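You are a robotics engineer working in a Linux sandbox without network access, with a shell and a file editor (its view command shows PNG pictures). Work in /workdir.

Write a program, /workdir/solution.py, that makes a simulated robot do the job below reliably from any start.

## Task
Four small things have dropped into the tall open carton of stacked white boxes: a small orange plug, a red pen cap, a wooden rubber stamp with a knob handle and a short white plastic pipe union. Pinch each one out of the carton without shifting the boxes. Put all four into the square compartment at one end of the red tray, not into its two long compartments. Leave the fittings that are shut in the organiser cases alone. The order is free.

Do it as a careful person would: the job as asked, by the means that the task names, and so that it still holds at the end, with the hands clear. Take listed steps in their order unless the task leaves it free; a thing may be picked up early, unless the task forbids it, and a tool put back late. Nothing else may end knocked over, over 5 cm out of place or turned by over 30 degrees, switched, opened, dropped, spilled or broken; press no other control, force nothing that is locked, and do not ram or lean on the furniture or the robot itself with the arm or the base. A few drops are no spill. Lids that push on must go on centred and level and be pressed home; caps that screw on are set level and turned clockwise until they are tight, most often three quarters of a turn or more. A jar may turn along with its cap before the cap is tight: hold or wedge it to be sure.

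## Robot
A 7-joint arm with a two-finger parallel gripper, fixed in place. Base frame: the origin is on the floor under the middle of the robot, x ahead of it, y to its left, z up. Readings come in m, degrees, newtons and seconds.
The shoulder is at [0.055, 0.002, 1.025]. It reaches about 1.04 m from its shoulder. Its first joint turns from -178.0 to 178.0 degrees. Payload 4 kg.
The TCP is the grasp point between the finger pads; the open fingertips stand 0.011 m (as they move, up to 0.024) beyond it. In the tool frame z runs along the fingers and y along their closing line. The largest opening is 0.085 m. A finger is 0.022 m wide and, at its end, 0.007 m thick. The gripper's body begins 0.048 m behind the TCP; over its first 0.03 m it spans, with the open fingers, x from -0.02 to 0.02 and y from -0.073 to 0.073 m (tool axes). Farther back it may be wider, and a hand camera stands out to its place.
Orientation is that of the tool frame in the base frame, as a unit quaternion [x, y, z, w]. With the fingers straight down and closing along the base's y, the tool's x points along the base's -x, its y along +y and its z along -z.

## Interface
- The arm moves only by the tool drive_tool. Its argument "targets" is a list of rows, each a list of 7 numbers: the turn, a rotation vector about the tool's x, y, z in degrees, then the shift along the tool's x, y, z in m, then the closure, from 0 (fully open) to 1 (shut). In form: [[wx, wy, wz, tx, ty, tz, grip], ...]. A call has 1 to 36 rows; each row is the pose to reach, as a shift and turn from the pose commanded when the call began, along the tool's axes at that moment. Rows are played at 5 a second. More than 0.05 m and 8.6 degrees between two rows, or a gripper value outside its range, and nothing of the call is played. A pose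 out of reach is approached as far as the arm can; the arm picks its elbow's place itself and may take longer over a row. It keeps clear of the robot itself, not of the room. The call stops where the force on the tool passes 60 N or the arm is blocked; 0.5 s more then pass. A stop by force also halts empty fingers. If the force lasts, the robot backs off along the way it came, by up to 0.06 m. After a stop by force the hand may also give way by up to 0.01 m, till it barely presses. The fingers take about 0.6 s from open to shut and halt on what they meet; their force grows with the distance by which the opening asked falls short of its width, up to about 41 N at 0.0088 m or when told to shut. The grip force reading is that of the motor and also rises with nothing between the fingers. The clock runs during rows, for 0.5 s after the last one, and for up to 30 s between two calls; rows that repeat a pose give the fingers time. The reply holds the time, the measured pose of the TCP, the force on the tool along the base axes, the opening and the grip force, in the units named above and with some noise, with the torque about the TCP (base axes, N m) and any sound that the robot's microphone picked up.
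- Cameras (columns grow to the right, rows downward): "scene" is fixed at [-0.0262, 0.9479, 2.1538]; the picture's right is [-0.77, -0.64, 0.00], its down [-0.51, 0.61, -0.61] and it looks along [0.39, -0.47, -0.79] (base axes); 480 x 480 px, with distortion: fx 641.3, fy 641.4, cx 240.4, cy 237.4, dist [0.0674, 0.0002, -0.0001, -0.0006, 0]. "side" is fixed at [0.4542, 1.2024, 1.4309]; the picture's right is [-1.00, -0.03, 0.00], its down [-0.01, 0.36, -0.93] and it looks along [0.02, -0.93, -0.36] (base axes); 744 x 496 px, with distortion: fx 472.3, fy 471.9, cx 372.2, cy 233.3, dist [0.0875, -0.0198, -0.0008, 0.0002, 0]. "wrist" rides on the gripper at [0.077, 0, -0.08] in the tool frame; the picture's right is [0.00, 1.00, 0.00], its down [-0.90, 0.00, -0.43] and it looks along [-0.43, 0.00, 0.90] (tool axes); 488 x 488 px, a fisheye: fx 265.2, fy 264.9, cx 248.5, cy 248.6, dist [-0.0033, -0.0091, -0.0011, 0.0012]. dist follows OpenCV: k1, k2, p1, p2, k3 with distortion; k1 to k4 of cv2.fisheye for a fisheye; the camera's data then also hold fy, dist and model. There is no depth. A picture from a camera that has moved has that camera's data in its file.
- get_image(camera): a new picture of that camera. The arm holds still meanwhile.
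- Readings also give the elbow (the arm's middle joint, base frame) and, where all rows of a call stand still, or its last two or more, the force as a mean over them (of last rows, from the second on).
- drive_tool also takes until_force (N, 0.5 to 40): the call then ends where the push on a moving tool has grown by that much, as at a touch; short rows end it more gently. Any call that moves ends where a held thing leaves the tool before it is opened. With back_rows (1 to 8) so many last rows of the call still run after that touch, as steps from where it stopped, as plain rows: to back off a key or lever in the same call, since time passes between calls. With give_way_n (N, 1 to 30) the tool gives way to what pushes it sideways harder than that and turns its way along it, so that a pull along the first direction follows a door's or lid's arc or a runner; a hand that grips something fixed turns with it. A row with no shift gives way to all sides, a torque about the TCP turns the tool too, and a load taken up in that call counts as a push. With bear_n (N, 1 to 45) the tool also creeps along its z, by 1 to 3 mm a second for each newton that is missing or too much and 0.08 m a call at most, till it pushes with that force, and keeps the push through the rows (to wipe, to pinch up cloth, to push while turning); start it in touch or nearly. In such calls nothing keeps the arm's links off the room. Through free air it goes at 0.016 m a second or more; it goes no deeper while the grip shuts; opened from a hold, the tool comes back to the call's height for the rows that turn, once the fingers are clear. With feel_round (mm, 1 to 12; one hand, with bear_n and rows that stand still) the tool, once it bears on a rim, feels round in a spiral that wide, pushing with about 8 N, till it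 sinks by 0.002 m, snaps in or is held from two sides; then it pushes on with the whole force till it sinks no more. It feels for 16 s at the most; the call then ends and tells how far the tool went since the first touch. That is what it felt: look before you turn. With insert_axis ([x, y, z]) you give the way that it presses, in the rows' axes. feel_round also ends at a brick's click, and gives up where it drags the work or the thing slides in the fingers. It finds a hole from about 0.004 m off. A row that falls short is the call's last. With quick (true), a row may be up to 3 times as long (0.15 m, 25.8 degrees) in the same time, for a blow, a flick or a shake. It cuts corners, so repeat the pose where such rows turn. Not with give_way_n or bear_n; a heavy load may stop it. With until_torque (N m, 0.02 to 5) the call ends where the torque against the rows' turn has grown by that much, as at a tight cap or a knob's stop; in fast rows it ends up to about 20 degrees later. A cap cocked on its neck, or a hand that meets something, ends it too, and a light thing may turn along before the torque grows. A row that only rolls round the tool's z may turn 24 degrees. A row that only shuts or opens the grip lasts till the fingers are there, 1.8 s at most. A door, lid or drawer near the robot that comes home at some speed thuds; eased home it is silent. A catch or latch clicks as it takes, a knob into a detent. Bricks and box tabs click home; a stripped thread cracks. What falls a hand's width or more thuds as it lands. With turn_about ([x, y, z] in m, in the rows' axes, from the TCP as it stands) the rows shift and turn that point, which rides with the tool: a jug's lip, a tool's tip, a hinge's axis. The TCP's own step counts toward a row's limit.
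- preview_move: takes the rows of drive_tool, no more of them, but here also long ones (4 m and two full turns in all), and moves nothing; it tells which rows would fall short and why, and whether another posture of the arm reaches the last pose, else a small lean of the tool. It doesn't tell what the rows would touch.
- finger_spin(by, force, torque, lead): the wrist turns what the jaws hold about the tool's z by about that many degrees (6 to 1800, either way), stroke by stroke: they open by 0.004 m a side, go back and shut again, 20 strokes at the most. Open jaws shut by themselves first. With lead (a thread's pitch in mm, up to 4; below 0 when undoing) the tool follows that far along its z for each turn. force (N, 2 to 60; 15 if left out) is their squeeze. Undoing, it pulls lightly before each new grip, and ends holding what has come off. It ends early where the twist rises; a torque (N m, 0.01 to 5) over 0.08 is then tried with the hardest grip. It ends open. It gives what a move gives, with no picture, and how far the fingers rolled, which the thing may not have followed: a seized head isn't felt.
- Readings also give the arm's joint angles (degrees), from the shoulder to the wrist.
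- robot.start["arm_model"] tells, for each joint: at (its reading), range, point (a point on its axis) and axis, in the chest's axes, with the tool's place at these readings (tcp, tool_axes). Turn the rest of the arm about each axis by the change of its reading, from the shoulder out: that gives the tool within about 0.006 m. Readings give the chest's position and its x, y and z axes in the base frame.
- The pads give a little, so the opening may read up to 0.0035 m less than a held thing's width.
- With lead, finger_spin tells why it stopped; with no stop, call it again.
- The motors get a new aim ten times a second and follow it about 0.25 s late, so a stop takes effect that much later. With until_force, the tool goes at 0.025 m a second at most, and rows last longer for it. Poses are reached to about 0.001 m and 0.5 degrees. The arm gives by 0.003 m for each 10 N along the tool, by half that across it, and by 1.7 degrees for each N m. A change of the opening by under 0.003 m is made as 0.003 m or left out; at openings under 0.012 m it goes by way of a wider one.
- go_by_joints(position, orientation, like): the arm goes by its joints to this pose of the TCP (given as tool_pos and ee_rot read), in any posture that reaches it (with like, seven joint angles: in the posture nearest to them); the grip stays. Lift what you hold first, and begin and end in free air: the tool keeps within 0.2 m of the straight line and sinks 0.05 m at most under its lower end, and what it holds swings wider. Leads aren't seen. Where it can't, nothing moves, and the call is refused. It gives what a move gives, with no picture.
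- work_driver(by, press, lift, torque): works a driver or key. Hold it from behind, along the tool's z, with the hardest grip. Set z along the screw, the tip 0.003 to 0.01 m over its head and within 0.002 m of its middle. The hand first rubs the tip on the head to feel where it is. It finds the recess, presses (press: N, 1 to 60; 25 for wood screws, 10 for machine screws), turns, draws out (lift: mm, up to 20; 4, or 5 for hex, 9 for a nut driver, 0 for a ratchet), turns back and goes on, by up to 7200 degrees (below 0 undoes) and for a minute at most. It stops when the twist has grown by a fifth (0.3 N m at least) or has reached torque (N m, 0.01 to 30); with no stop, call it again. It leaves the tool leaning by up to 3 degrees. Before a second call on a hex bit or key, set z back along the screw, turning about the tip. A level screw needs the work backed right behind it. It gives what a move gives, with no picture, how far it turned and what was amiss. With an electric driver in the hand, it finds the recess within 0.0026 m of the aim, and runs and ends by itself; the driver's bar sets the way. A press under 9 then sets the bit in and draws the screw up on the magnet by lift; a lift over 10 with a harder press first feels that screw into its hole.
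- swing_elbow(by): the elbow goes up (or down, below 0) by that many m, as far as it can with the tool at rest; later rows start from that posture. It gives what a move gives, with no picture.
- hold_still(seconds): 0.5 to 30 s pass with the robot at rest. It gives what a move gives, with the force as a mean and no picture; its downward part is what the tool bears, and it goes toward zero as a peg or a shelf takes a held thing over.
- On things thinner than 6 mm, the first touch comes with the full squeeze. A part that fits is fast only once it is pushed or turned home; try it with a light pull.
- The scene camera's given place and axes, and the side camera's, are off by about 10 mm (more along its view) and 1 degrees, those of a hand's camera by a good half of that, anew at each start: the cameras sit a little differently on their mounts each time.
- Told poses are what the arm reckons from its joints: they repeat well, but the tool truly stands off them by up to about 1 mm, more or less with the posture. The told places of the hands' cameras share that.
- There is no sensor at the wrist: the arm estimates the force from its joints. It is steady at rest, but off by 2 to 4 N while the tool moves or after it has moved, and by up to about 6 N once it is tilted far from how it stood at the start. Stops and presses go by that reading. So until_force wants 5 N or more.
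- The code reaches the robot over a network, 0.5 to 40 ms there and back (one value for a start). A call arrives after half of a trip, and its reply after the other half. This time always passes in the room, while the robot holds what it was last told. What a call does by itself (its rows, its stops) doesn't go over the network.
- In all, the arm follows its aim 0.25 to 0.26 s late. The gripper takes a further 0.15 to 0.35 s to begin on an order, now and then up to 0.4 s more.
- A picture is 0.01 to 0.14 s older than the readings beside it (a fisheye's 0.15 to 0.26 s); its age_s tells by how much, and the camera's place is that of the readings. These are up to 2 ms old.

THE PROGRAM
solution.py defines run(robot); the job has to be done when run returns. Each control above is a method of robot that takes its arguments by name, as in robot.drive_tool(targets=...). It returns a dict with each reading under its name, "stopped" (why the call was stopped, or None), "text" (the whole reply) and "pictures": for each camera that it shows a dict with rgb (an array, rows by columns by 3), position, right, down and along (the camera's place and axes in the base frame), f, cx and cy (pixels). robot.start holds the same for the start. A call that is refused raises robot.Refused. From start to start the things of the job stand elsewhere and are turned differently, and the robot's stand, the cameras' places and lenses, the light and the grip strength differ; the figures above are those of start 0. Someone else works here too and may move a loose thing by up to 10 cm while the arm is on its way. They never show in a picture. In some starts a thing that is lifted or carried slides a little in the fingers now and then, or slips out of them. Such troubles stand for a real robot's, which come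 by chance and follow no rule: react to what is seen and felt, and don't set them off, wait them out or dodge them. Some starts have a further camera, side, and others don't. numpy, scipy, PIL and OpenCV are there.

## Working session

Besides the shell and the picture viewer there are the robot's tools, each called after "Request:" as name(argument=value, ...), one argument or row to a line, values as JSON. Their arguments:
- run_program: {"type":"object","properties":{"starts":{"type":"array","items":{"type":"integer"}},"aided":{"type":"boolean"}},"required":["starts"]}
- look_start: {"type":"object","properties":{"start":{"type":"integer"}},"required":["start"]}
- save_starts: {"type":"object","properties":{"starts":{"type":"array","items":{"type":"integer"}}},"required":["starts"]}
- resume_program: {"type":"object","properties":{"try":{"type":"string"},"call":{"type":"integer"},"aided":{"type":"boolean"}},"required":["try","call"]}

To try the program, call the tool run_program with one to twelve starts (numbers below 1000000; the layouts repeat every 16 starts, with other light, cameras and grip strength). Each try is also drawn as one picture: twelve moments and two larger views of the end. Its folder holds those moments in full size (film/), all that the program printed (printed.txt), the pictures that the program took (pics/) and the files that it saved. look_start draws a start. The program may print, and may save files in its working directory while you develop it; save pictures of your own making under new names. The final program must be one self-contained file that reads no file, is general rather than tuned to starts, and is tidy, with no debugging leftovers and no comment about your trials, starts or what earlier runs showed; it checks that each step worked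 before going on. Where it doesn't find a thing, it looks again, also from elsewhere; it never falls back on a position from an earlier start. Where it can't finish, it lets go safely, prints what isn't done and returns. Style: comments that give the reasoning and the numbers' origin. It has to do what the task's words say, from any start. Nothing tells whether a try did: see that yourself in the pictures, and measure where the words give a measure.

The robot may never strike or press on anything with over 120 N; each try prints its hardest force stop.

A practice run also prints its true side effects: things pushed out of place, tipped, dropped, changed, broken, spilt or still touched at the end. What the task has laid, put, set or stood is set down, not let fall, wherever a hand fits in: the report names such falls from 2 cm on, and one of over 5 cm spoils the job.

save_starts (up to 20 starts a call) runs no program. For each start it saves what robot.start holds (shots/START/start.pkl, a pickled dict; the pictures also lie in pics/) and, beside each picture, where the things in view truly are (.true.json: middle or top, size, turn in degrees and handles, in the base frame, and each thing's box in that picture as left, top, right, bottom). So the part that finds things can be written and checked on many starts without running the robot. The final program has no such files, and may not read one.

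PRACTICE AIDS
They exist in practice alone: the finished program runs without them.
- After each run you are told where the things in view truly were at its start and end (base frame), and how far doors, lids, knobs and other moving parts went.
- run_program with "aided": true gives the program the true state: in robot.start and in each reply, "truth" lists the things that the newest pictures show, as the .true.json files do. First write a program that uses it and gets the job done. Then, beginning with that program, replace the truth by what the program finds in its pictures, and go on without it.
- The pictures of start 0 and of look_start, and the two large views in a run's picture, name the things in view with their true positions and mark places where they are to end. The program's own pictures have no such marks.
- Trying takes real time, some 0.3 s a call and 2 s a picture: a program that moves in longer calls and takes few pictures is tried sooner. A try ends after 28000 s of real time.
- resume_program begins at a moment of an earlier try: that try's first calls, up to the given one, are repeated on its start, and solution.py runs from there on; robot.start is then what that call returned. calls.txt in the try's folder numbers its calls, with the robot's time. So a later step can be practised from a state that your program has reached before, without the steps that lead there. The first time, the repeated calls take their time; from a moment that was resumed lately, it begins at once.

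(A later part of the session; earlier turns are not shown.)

View /workdir/dev/sc0.png

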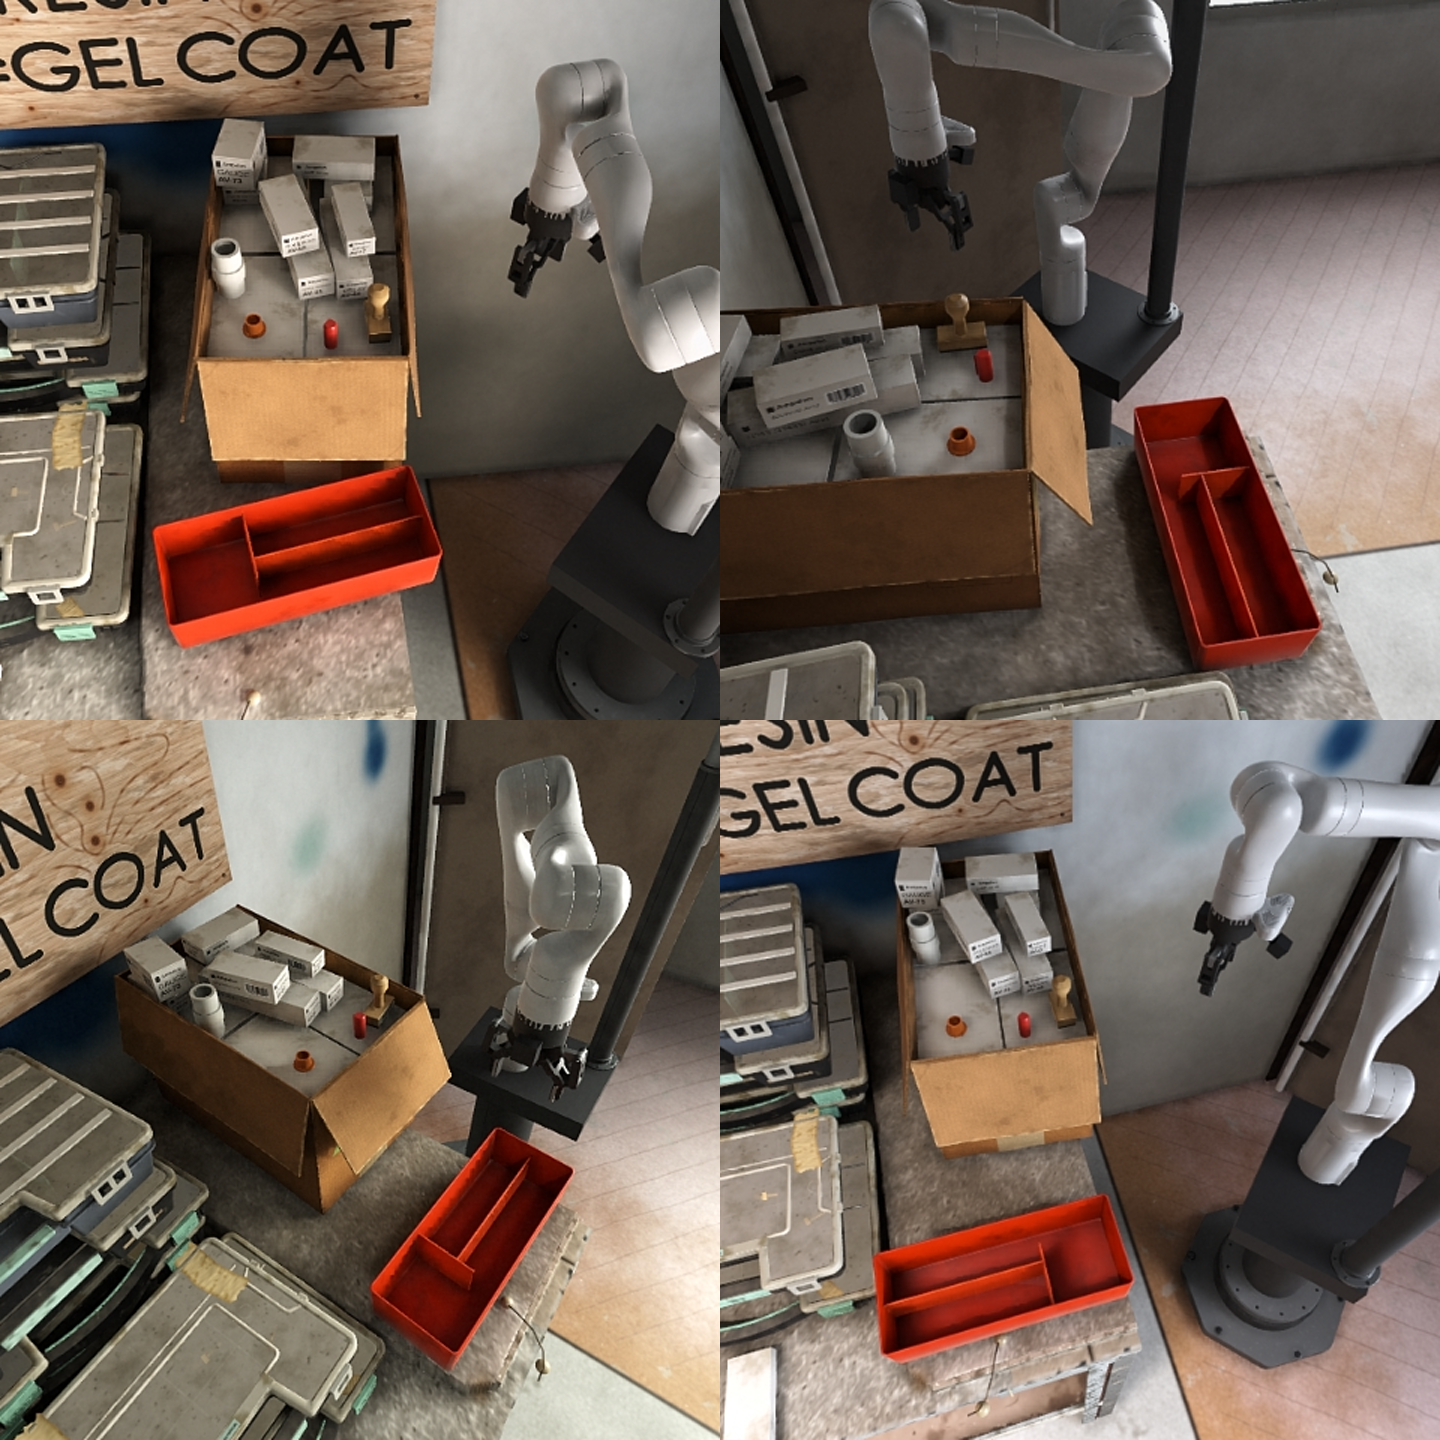

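View /workdir/dev/sc1.png

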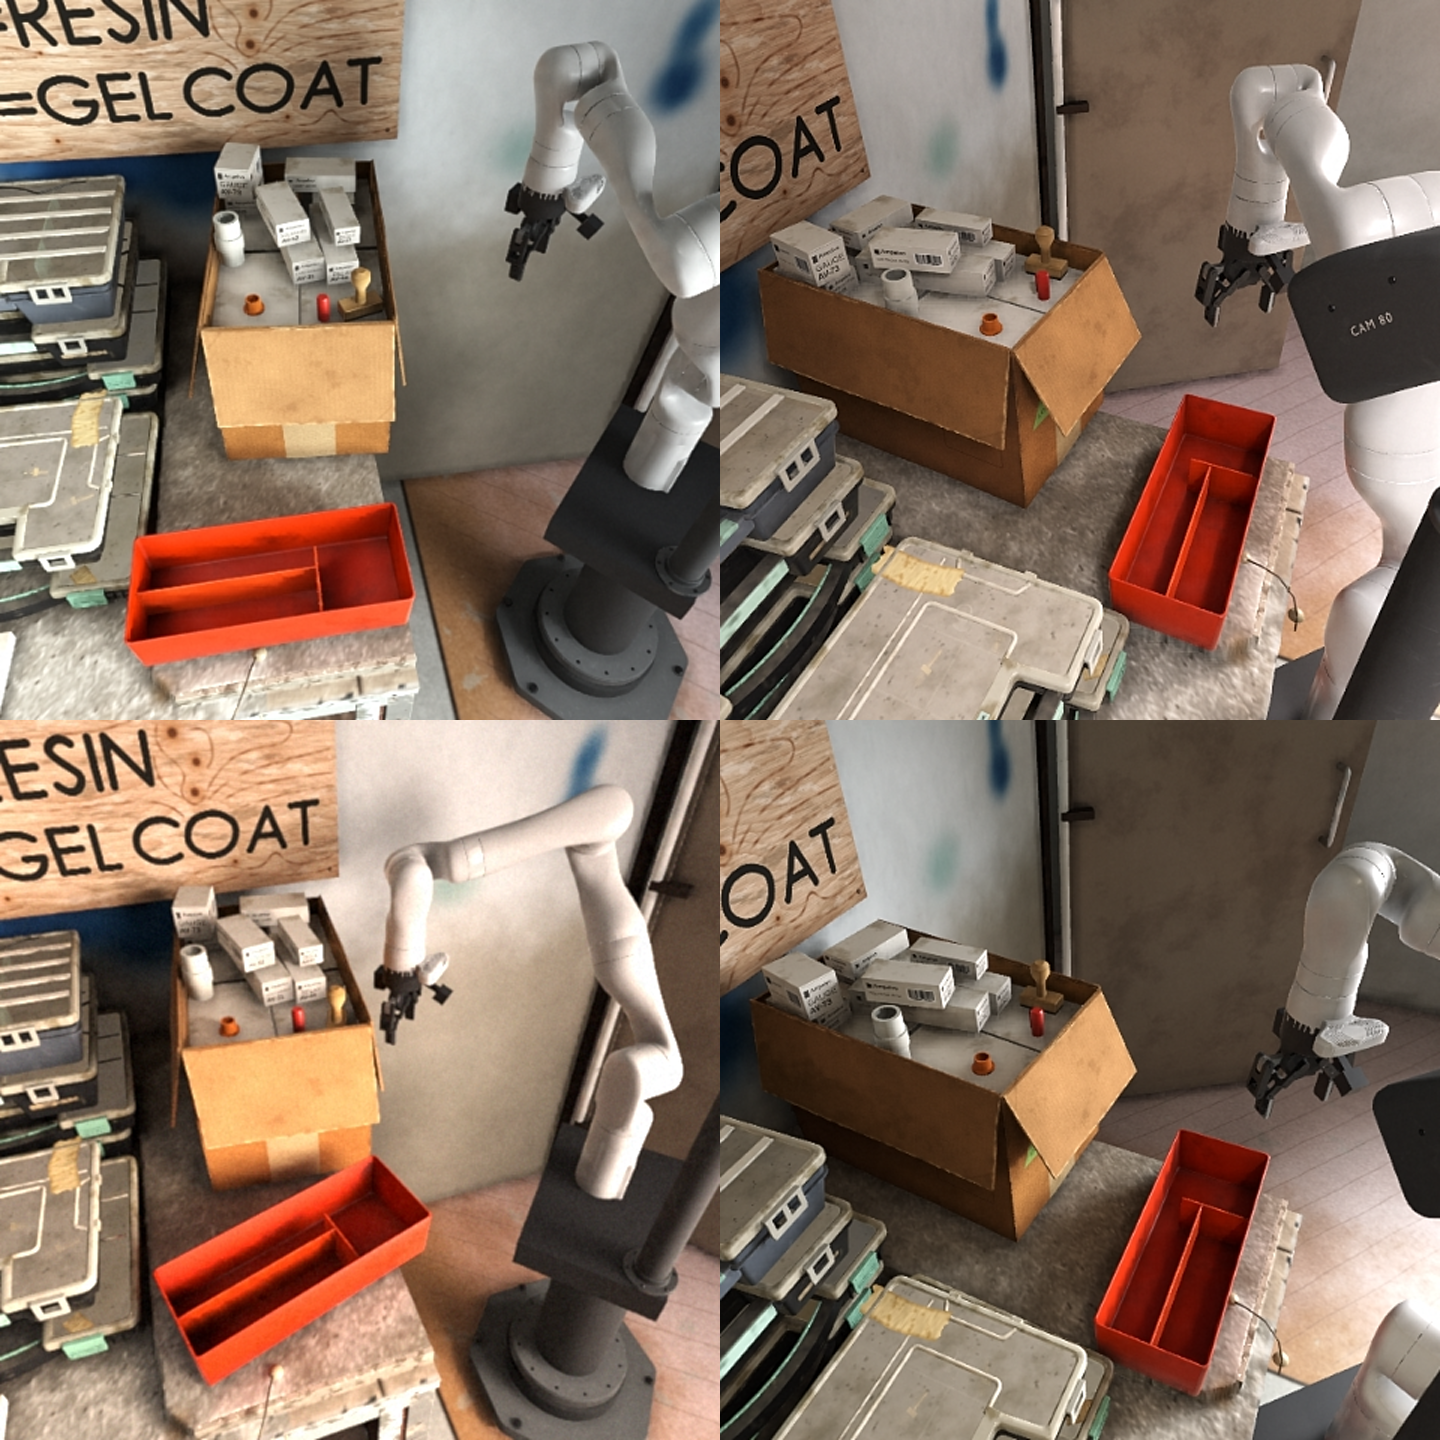

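View /workdir/dev/sc2.png

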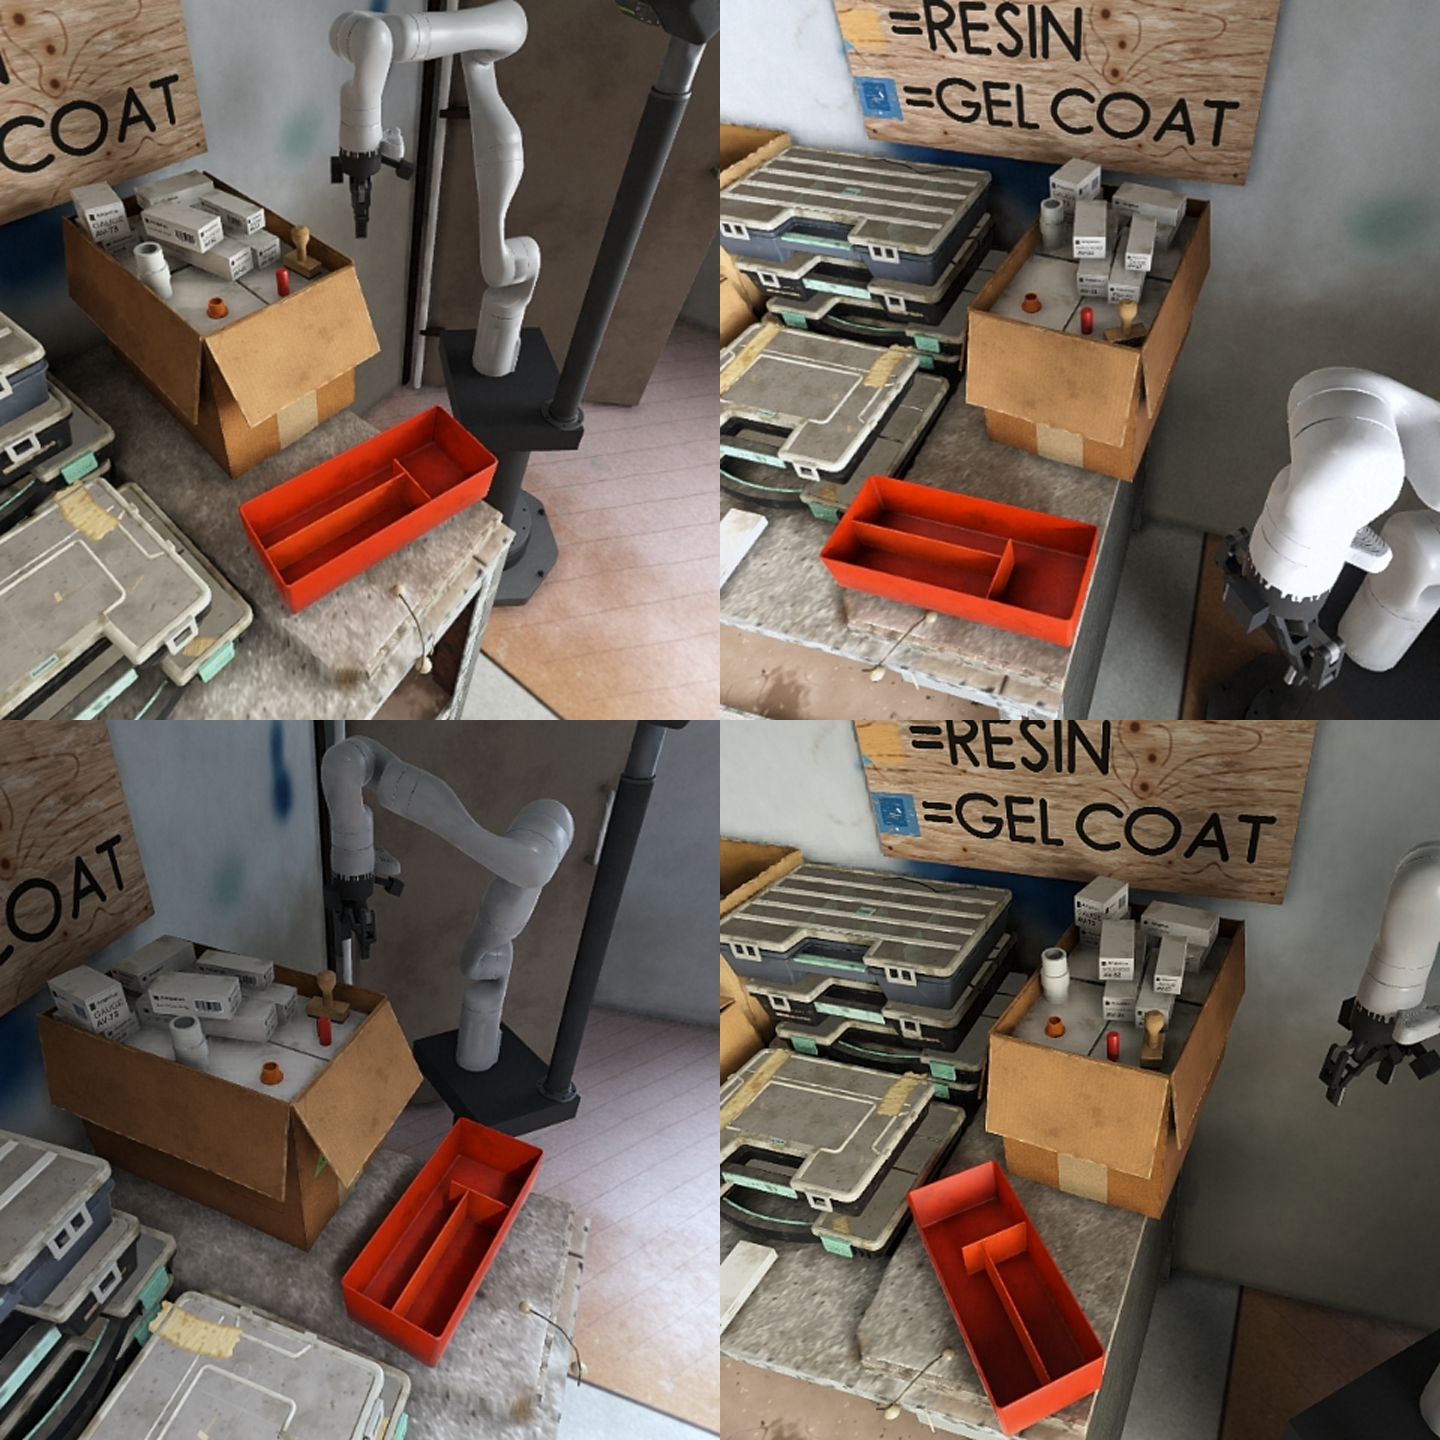

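View /workdir/dev/sc3.png

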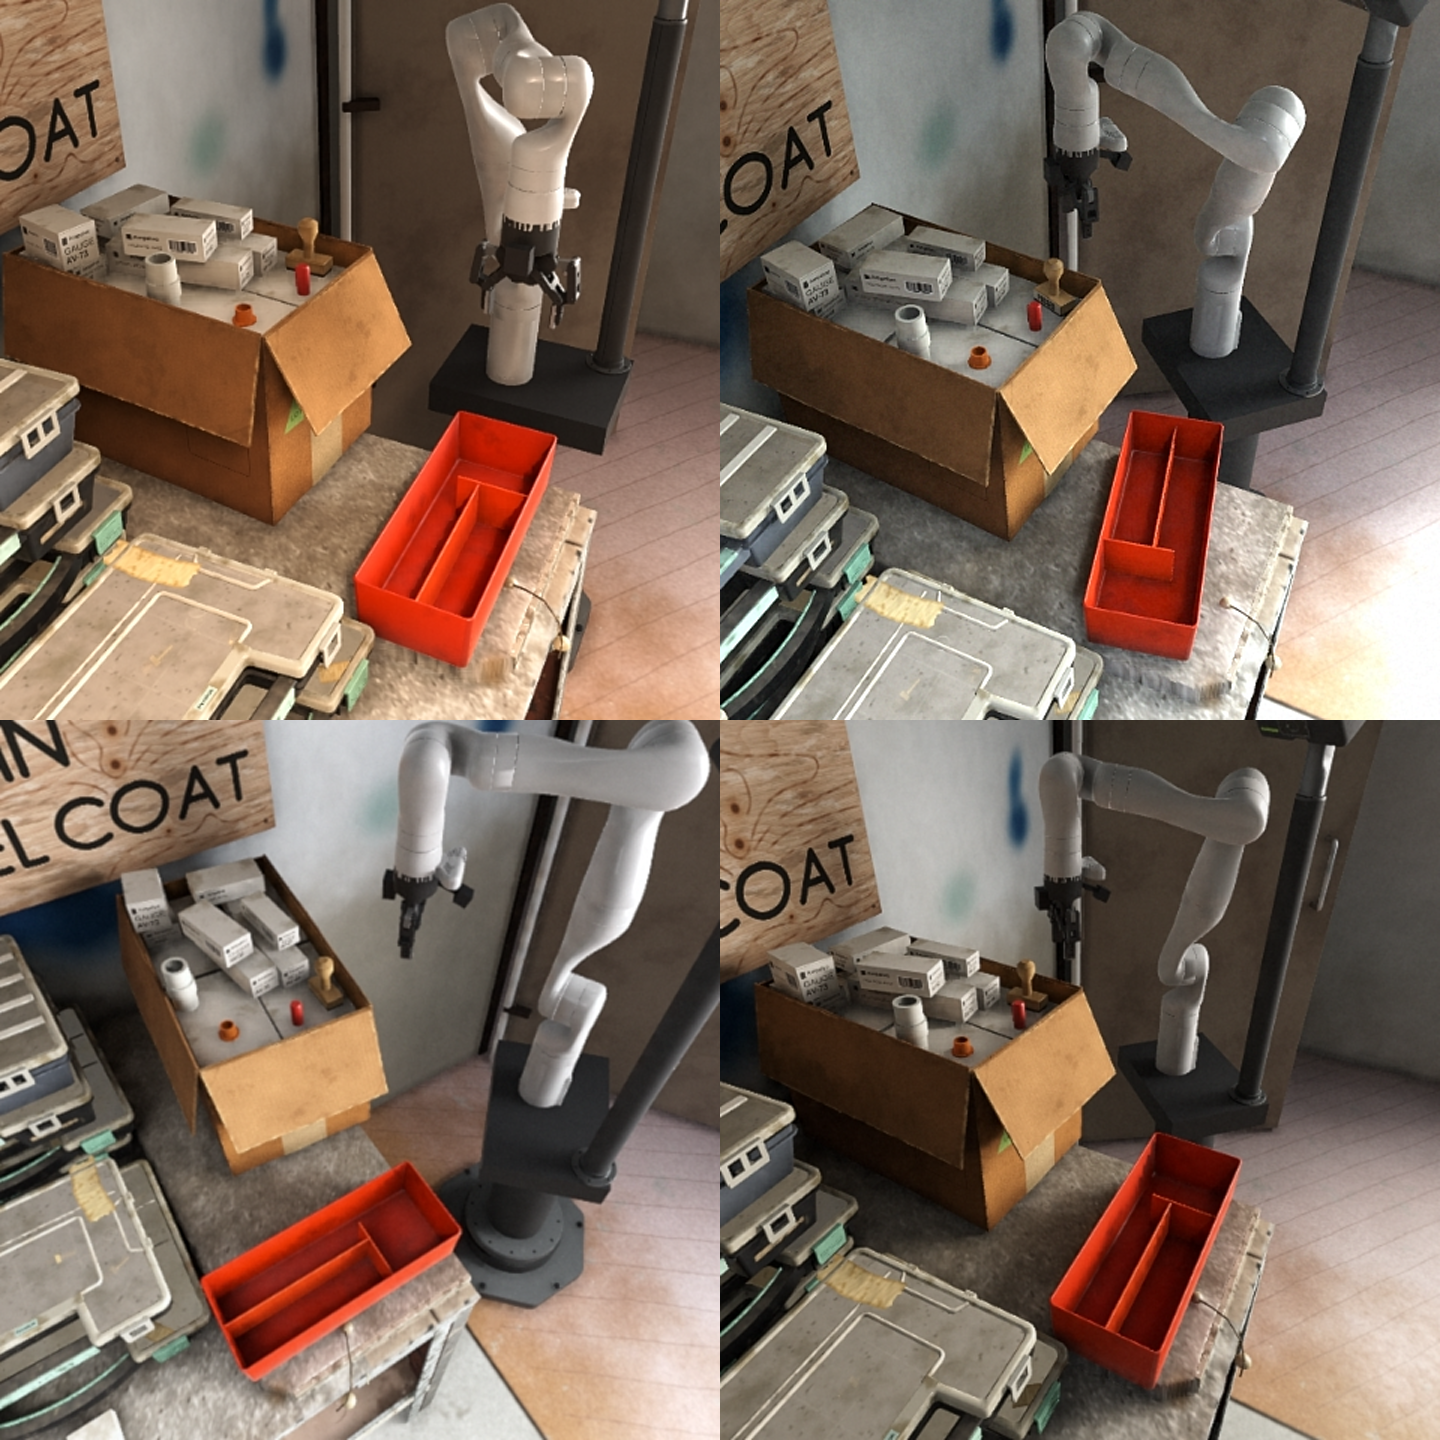

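```bash
cd /workdir; cat > dev/summ2.py <<'E'
import pickle,json,numpy as np,cv2
for s in range(16):
    d=pickle.load(open(f'shots/{s}/start.pkl','rb'))
    T={}
    for c in d['pictures']:
        for t in json.load(open(f'shots/{s}/pics/000_{c}.true.json'))['things']:
            T[(t['name'],tuple(t['centre']))]=t
    N={t['name']:t for t in T.values()}
    a=np.radians(N['pipe plug']['yaw']);R=np.array([[np.cos(a),-np.sin(a)],[np.sin(a),np.cos(a)]])
    o=np.array(N['pipe plug']['centre'][:2])-R@np.array([-0.080,-0.132])
    f=lambda p:np.round(R.T@(np.array(p[:2])-o),3).tolist()
    y=lambda t:(t.get('yaw',0)-np.degrees(a)+180)%360-180
    print(s,'base',f([0,0]),'tcp',f(d['tool_pos']),*[f"{n[-5:]} {f(N[n]['centre'])} {y(N[n]):.0f}" for n in ['rubber stamp','pipe union','parts tray','solenoid box'] if n in N])
    if s==0: ALL={}
    for t in T.values():
        if t['name'] not in ['rubber stamp','pipe union','parts tray']:
            p=f(t['centre'])
            ALL.setdefault((t['name'],round(p[0]*20),round(p[1]*20)),(p,t['centre'][2],t.get('size'),y(t),t.get('foot_top_z')))
for k,v in sorted(ALL.items()):print(k[0],v)
E
python3 dev/summ2.py
```

```text
0 base [0.62, -0.282] tcp [0.334, -0.044] stamp [0.085, -0.142] 90 union [-0.109, -0.055] -130  tray [-0.046, -0.355] -170 d box [-0.022, 0.015] 13
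1 base [0.62, -0.382] tcp [0.363, -0.11] stamp [0.085, -0.143] 90 union [-0.099, -0.041] -79  tray [-0.091, -0.452] 0
2 base [0.57, -0.282] tcp [0.094, -0.418] stamp [0.076, -0.166] 7 union [-0.102, 0.032] 130  tray [-0.072, -0.447] 176
3 base [0.62, -0.382] tcp [0.368, -0.106] stamp [0.085, -0.143] 90 union [-0.098, 0.028] 98  tray [-0.091, -0.452] 0 d box [-0.022, 0.015] 13
4 base [0.67, -0.282] tcp [0.38, -0.048] stamp [0.076, -0.16] -166 union [-0.109, -0.008] 10  tray [-0.091, -0.452] 0 d box [-0.022, 0.015] 13
5 base [-0.28, -0.732] tcp [0.124, -0.44] stamp [0.085, -0.143] 90 union [-0.112, -0.014] 115  tray [-0.091, -0.452] 0
6 base [0.62, -0.331] tcp [0.26, 0.014] stamp [0.075, -0.182] -109 union [-0.107, -0.017] 143  tray [-0.051, -0.403] 17 d box [-0.022, 0.015] 13
7 base [-0.23, -0.783] tcp [0.051, -0.537] stamp [0.085, -0.143] 90 union [-0.11, -0.012] 167  tray [-0.09, -0.453] 0
8 base [0.57, -0.332] tcp [0.303, -0.072] stamp [0.085, -0.143] 90 union [-0.111, -0.029] 115  tray [-0.053, -0.42] -14 d box [-0.022, 0.015] 13
9 base [0.571, -0.282] tcp [0.31, -0.549] stamp [0.083, -0.177] 31 union [-0.096, 0.044] -173  tray [-0.089, -0.452] 0
10 base [0.62, -0.331] tcp [0.351, -0.073] stamp [0.085, -0.141] 90 union [-0.103, -0.023] 72  tray [-0.062, -0.397] -10 d box [-0.022, 0.015] 13
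11 base [0.62, -0.382] tcp [0.365, -0.11] stamp [0.074, -0.152] 98 union [-0.106, -0.048] 36  tray [-0.075, -0.434] 134 d box [-0.022, 0.015] 13
12 base [0.62, -0.332] tcp [0.137, -0.443] stamp [0.085, -0.142] 90 union [-0.106, -0.029] -17  tray [-0.09, -0.452] 0
13 base [0.62, -0.331] tcp [0.344, -0.081] stamp [0.081, -0.166] -113 union [-0.11, -0.049] 76  tray [-0.065, -0.403] -167 d box [-0.022, 0.015] 13
14 base [0.57, -0.332] tcp [0.301, -0.073] stamp [0.085, -0.143] 90 union [-0.11, -0.039] -127  tray [-0.091, -0.452] 0 d box [-0.022, 0.015] 13
15 base [0.67, -0.282] tcp [0.378, -0.051] stamp [0.084, -0.142] 90 union [-0.11, -0.07] 98  tray [-0.091, -0.452] 0 d box [-0.022, 0.015] 13
breaker box ([0.073, 0.141], 1.171, [0.07, 0.13, 0.03], np.float64(-5.0), [1.156, 1.186])
deck light box ([0.056, -0.111], 1.019, [0.126, 0.205, 0.089], np.float64(-5.0), [0.975, 1.064])
diode box ([0.066, 0.004], 1.212, [0.04, 0.11, 0.032], np.float64(6.0), [1.194, 1.23])
front tall carton flap ([-0.02, -0.25], 1.117, None, np.float64(135.0), None)
hose kit box ([-0.074, -0.099], 1.108, [0.126, 0.205, 0.089], np.float64(-5.0), [1.064, 1.153])
hose kit box ([-0.055, 0.111], 1.11, [0.126, 0.205, 0.092], np.float64(-5.0), [1.064, 1.156])
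hose kit box ([0.055, -0.11], 1.108, [0.126, 0.205, 0.089], np.float64(-5.0), [1.064, 1.153])
hose kit box ([0.074, 0.099], 1.11, [0.126, 0.205, 0.092], np.float64(-5.0), [1.064, 1.156])
lamp box ([0.054, 0.146], 1.202, [0.06, 0.12, 0.032], np.float64(82.0), [1.186, 1.218])
level sender box ([-0.006, 0.014], 1.177, [0.05, 0.2, 0.042], np.float64(9.0), [1.156, 1.198])
marker cap ([0.02, -0.166], 1.174, [0.018, 0.02, 0.042], np.float64(0.0), [1.153, 1.195])
pipe plug ([-0.08, -0.132], 1.163, [0.032, 0.03, 0.02], np.float64(0.0), [1.153, 1.173])
relay box ([0.054, -0.012], 1.176, [0.05, 0.16, 0.04], np.float64(4.0), [1.153, 1.198])
right tall carton flap ([0.146, -0.012], 1.117, None, np.float64(135.0), None)
solenoid box ([-0.022, 0.015], 1.218, [0.052, 0.115, 0.04], np.float64(13.0), [1.198, 1.238])
tall carton ([-0.0, 0.0], 1.035, [0.309, 0.456, 0.306], np.float64(0.0), [0.882, 1.188])
```

```bash
cd /workdir; cat > dev/w.py <<'E'
import pickle,json,numpy as np,cv2
from scipy.spatial.transform import Rotation as Ro
ims=[]
for s in range(16):
    d=pickle.load(open(f'shots/{s}/start.pkl','rb'))
    p=d['pictures']['wrist'];R=Ro.from_quat(d['ee_rot']).as_matrix()
    print(s,np.round(R.T@(p['position']-d['tool_pos']),4),np.round(R.T@p['along'],3),np.round(R.T@p['right'],3),p['f'],p['cx'],p['cy'],p['dist'],p['rgb'].shape,d['gripper_width'])
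    ims.append(cv2.resize(p['rgb'],(366,366),interpolation=cv2.INTER_AREA))
cv2.imwrite('dev/w.png',np.vstack([np.hstack(ims[4*i:4*i+4]) for i in range(4)])[:,:,::-1])
E
python3 dev/w.py
```

```text
0 [ 0.0778 -0.0004 -0.0798] [-0.431 -0.     0.902] [-0.001  1.     0.   ] 265.2 248.5 248.6 [-0.0033 -0.0091 -0.0011  0.0012] (488, 488, 3) 0.0853
1 [ 0.0762 -0.0002 -0.0798] [-0.429 -0.001  0.903] [-0.001  1.     0.001] 265.2 248.5 248.6 [-0.0033 -0.0091 -0.0011  0.0012] (488, 488, 3) 0.0853
2 [ 0.0776  0.0005 -0.08  ] [-0.428  0.     0.904] [ 0.  1. -0.] 265.2 248.5 248.6 [-0.0033 -0.0091 -0.0011  0.0012] (488, 488, 3) 0.0852
3 [ 0.0774 -0.001  -0.0797] [-0.43  -0.002  0.903] [-0.001  1.     0.002] 265.2 248.5 248.6 [-0.0033 -0.0091 -0.0011  0.0012] (488, 488, 3) 0.0853
4 [ 0.0778 -0.0001 -0.0795] [-0.43  -0.001  0.903] [0.001 1.    0.001] 265.2 248.5 248.6 [-0.0033 -0.0091 -0.0011  0.0012] (488, 488, 3) 0.0852
5 [ 0.0764 -0.001  -0.0797] [-0.43  -0.     0.903] [0.001 1.    0.001] 265.2 248.5 248.6 [-0.0033 -0.0091 -0.0011  0.0012] (488, 488, 3) 0.0851
6 [ 0.0769 -0.0008 -0.0796] [-0.431  0.     0.902] [-0.  1.  0.] 265.2 248.5 248.6 [-0.0033 -0.0091 -0.0011  0.0012] (488, 488, 3) 0.0853
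7 [ 0.0766  0.001  -0.0793] [-0.43   0.     0.903] [0.001 1.    0.   ] 265.2 248.5 248.6 [-0.0033 -0.0091 -0.0011  0.0012] (488, 488, 3) 0.0852
8 [ 0.0766 -0.0007 -0.0796] [-0.429 -0.     0.903] [-0.  1.  0.] 265.2 248.5 248.6 [-0.0033 -0.0091 -0.0011  0.0012] (488, 488, 3) 0.0851
9 [ 0.078   0.0002 -0.0797] [-0.433  0.002  0.901] [ 0.     1.    -0.002] 265.2 248.5 248.6 [-0.0033 -0.0091 -0.0011  0.0012] (488, 488, 3) 0.0853
10 [ 0.0779  0.0006 -0.0795] [-0.431 -0.     0.902] [0.001 1.    0.001] 265.2 248.5 248.6 [-0.0033 -0.0091 -0.0011  0.0012] (488, 488, 3) 0.0851
11 [ 0.0777  0.0003 -0.0794] [-0.432  0.001  0.902] [ 0.     1.    -0.001] 265.2 248.5 248.6 [-0.0033 -0.0091 -0.0011  0.0012] (488, 488, 3) 0.0851
12 [ 0.0776  0.0007 -0.0799] [-0.43   0.002  0.903] [ 0.002  1.    -0.002] 265.2 248.5 248.6 [-0.0033 -0.0091 -0.0011  0.0012] (488, 488, 3) 0.0853
13 [ 0.0764  0.0009 -0.0794] [-0.431  0.001  0.903] [-0.001  1.    -0.001] 265.2 248.5 248.6 [-0.0033 -0.0091 -0.0011  0.0012] (488, 488, 3) 0.0851
14 [ 0.0763  0.0004 -0.0795] [-0.432  0.001  0.902] [-0.     1.    -0.001] 265.2 248.5 248.6 [-0.0033 -0.0091 -0.0011  0.0012] (488, 488, 3) 0.0851
15 [ 0.0758  0.0002 -0.0797] [-0.431  0.002  0.902] [ 0.001  1.    -0.001] 265.2 248.5 248.6 [-0.0033 -0.0091 -0.0011  0.0012] (488, 488, 3) 0.0852
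```

View /workdir/dev/w.png

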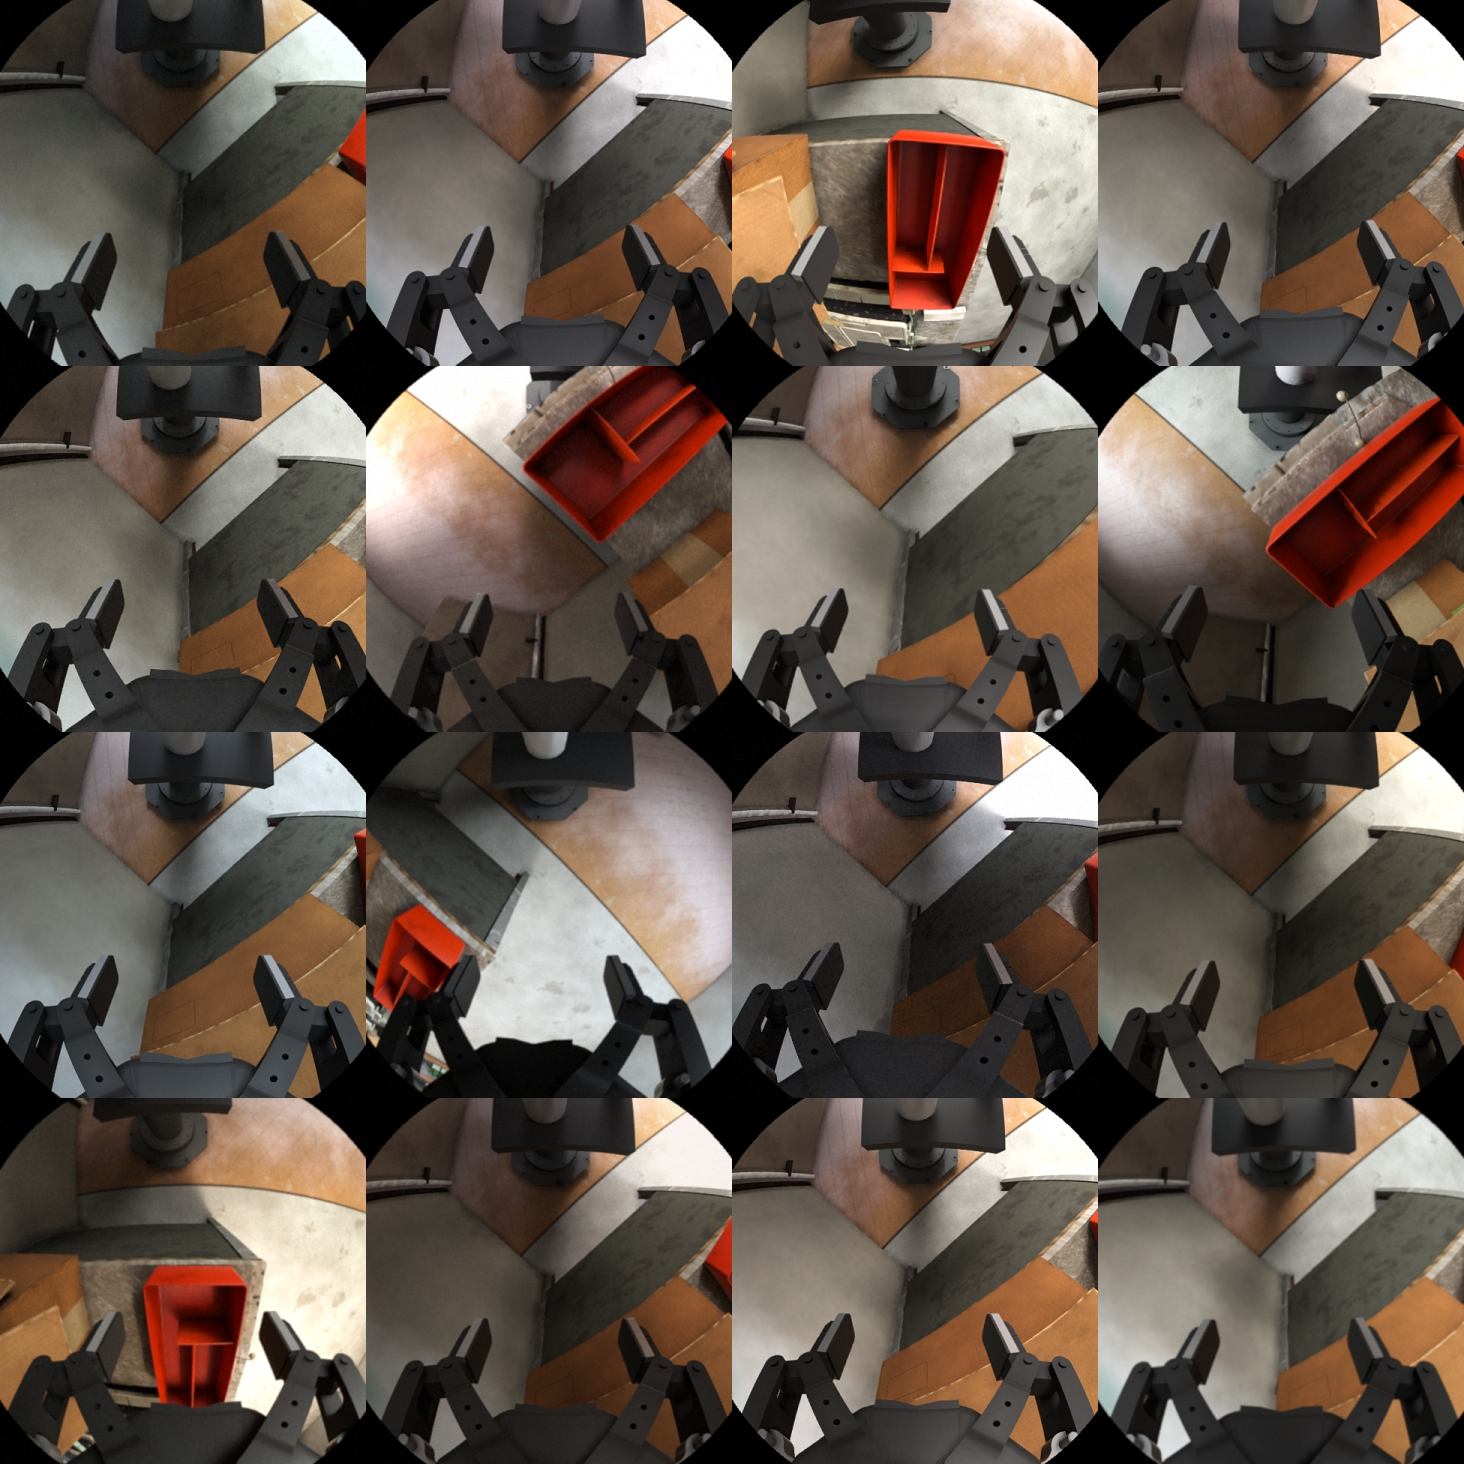

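```bash
cd /workdir
cat > dev/kin.py <<'E'
import numpy as np, cv2
from scipy.spatial.transform import Rotation as Rot
def rot(v): return cv2.Rodrigues(np.asarray(v,float))[0]
def rotvec(R): return Rot.from_matrix(R).as_rotvec()
def hand_axes(az,tilt,roll=0.):
    a,t=np.radians([az,tilt])
    z=np.array([np.cos(a)*np.sin(t),np.sin(a)*np.sin(t),-np.cos(t)])
    x=np.array([np.cos(a)*np.cos(t),np.sin(a)*np.cos(t),np.sin(t)])
    return np.column_stack([x,np.cross(z,x),z])@rot([0,0,np.radians(roll)])
class Kin:
    def __init__(s,start):
        m=start['arm_model'];o=np.array(start['chest position'])
        s.at=np.array(m['at']);s.rng=np.array(m['range']);s.pt=np.array(m['point'])+o
        s.ax=np.array(m['axis']);s.ax/=np.linalg.norm(s.ax,axis=1)[:,None]
        s.tcp=np.array(m['tcp'])+o;s.R0=np.array(m['tool_axes']).T
    def fk(s,q):
        R=np.eye(3);t=np.zeros(3);P=[];A=[]
        for i in range(7):
            P.append(R@s.pt[i]+t);A.append(R@s.ax[i])
            r=rot(s.ax[i]*np.radians(q[i]-s.at[i]))
            t=t+R@(s.pt[i]-r@s.pt[i]);R=R@r
        return R@s.tcp+t,R@s.R0,np.array(P),np.array(A)
    def ik(s,p,R,q=None):
        if q is None: q=np.array([np.degrees(np.arctan2(p[1],p[0]-.055)),30,0,60,0,70,0.])
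        q=np.array(q,float)
        for _ in range(100):
            pp,RR,P,A=s.fk(q)
            e=np.r_[p-pp,.3*rotvec(R@RR.T)]
            if np.abs(e).max()<2e-4: return q
            J=np.vstack([np.cross(A,pp-P).T,.3*A.T]);J[:,2]*=.1
            d=J.T@np.linalg.solve(J@J.T+1e-4*np.eye(6),e);d[2]*=.1
            d=np.degrees(d);d*=min(1,15/np.abs(d).max())
            q=np.clip(q+d,s.rng[:,0]+2,s.rng[:,1]-2)
        return None
E
python3 - <<'E'
import sys;sys.path.insert(0,'/workdir/dev')
from kin import *
import pickle
np.set_printoptions(precision=4,suppress=True)
for st in (0,2,3):
    d=pickle.load(open(f'/workdir/shots/{st}/start.pkl','rb'));k=Kin(d)
    p,R,P,A=k.fk(np.zeros(7));print(p,R,P,A,sep='\n')
    print(k.ik(np.array([.6,.3,1.3]),hand_axes(28,50)))
E
```

```text
[0.0597 0.0016 2.0696]
[[-1.     -0.0001 -0.0002]
 [ 0.0001 -1.     -0.    ]
 [-0.0002 -0.      1.    ]]
[[ 0.0599  0.0002  0.8965]
 [ 0.0599 -0.0052  1.0249]
 [ 0.0598 -0.0116  1.2353]
 [ 0.0598 -0.0052  1.4457]
 [ 0.0598  0.0011  1.6542]
 [ 0.0598  0.0013  1.7601]
 [ 0.0598  0.0015  1.9275]]
[[ 0.      0.      1.    ]
 [-0.      1.      0.    ]
 [ 0.0001 -0.     -1.    ]
 [ 0.0001  1.     -0.    ]
 [ 0.0002 -0.     -1.    ]
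 [ 0.0001  1.     -0.    ]
 [ 0.0002  0.     -1.    ]]
[29.4719  9.8564 -0.0003 69.2566  1.4392 50.9147 -1.8499]
[0.0601 0.0016 2.0694]
[[-1.     -0.0002  0.0001]
 [ 0.0002 -1.     -0.    ]
 [ 0.0001 -0.      1.    ]]
[[ 0.06    0.0003  0.8964]
 [ 0.06   -0.005   1.0248]
 [ 0.0599 -0.0114  1.2352]
 [ 0.06   -0.0051  1.4455]
 [ 0.06    0.0013  1.654 ]
 [ 0.06    0.0014  1.7599]
 [ 0.0601  0.0016  1.9273]]
[[ 0.      0.      1.    ]
 [ 0.      1.      0.    ]
 [ 0.0001  0.     -1.    ]
 [ 0.0001  1.      0.    ]
 [-0.     -0.0001 -1.    ]
 [ 0.0002  1.      0.    ]
 [-0.0001  0.     -1.    ]]
[29.483   9.85   -0.0002 69.2062  1.4506 50.9582 -1.8644]
[0.0599 0.0015 2.0693]
[[-1.      0.      0.0001]
 [-0.     -1.      0.0001]
 [ 0.0001  0.0001  1.    ]]
[[ 0.0599  0.      0.8964]
 [ 0.0599 -0.0054  1.0248]
 [ 0.0599 -0.0118  1.2352]
 [ 0.0599 -0.0054  1.4455]
 [ 0.0598  0.001   1.6539]
 [ 0.0599  0.0013  1.7598]
 [ 0.0598  0.0015  1.9273]]
[[ 0.      0.      1.    ]
 [ 0.      1.      0.    ]
 [ 0.     -0.     -1.    ]
 [ 0.      1.     -0.0001]
 [-0.0001 -0.0001 -1.    ]
 [-0.0001  1.     -0.0001]
 [-0.0001 -0.0001 -1.    ]]
[29.4784  9.8833 -0.0001 69.1792  1.4576 50.9504 -1.8709]
```

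```bash
cd /workdir; cat dev/kin.py > solution.py; cat >> solution.py <<'E'
import pickle
def run(robot):
    k=Kin(robot.start);S={'r':robot.start};log=[]
    def pose(): return np.array(S['r']['tool_pos']),Rot.from_quat(S['r']['ee_rot']).as_matrix()
    def move(p,R,g=0):
        p0,R0=pose();d=R0.T@(p-p0);w=np.degrees(rotvec(R0.T@R))
        n=int(max(np.linalg.norm(d)/.03,np.linalg.norm(w)/6))+1
        rows=[[*(w*i/n),*(d*i/n),g] for i in range(1,n+1)]
        S['r']=robot.drive_tool(targets=[[float(x) for x in r] for r in rows])
        p1,R1=pose();print('move err',np.round(p1-p,4),np.round(np.degrees(rotvec(R.T@R1)),2),S['r']['joint angles'],S['r']['stopped'],list(S['r']['pictures']),S['r']['time_s'],S['r']['wrist_force'])
    def snap(tag,cams=('wrist',)):
        for c in cams:
            r=robot.get_image(camera=c);r['tag']=tag;log.append(r)
    T={t['name']:t for t in robot.start['truth']}
    p,R=pose();move(np.array([.36,p[1],1.3]),R);print(S['r']['text'])
    u=np.array(T['pipe union']['centre']);c=(u+np.array(T['marker cap']['centre']))/2;c[2]=1.16
    az=np.degrees(np.arctan2(c[1],c[0]-.06))
    e=np.array([np.cos(np.radians(az)),np.sin(np.radians(az)),0]);l=np.array([-e[1],e[0],0]);up=np.array([0,0,1.])
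    first=True
    def view(c,de,dl,h,a,tilt,roll,tag):
        nonlocal first
        R=hand_axes(az+a,tilt,roll);cam=c+de*e+dl*l+h*up;p=cam-R@np.array([.077,0,-.08])
        q=k.ik(p,R)
        print(tag,p,q)
        if q is None: return
        if first:
            S['r']=robot.go_by_joints(position=p.tolist(),orientation=Rot.from_matrix(R).as_quat().tolist(),like=q.tolist());print(S['r']['text']);first=False
        move(p,R);snap(tag)
    for v in [(-.12,0,.28,0,45,0),(-.10,-.08,.27,0,45,-25),(-.04,-.1,.26,0,50,-25),(-.02,0,.26,0,48,0),(-.04,.1,.26,0,50,25),(-.1,.08,.27,0,45,25),(-.18,0,.27,0,50,0),(.04,0,.25,0,55,0)]:
        view(c,*v,'carton')
    snap('x',('scene',))
    t=T['parts tray'];a=np.radians(t['yaw']);c=np.array(t['centre'])+.12*np.array([np.cos(a),np.sin(a),0])
    az=np.degrees(np.arctan2(c[1],c[0]-.06))
    e=np.array([np.cos(np.radians(az)),np.sin(np.radians(az)),0]);l=np.array([-e[1],e[0],0])
    for v in [(-.1,0,.5,0,35,0),(-.05,0,.33,0,30,0),(-.05,.07,.28,0,30,20),(0,0,.22,0,25,0),(-.05,-.07,.28,0,30,-20)]:
        view(c,*v,'tray')
    c=np.array(t['centre']);c[2]=1.15
    for roll in (0,45,90,135,-45,-90,-135):
        R=hand_axes(np.degrees(np.arctan2(c[1],c[0]-.06)),20,roll);move(c-.05*e,R);snap('hand',[x for x in ('scene','side') if x in robot.start['pictures']])
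    R=hand_axes(az,20,0)
    for g in (0,.2,.4,.6,.8,1):
        move(c-.05*e,R,g);move(c-.05*e,R,g);print(g,S['r']['gripper_width'],S['r']['grip_force']);snap('grip')
    pickle.dump(log,open('log.pkl','wb'))
E
```

```text
(no output)
```

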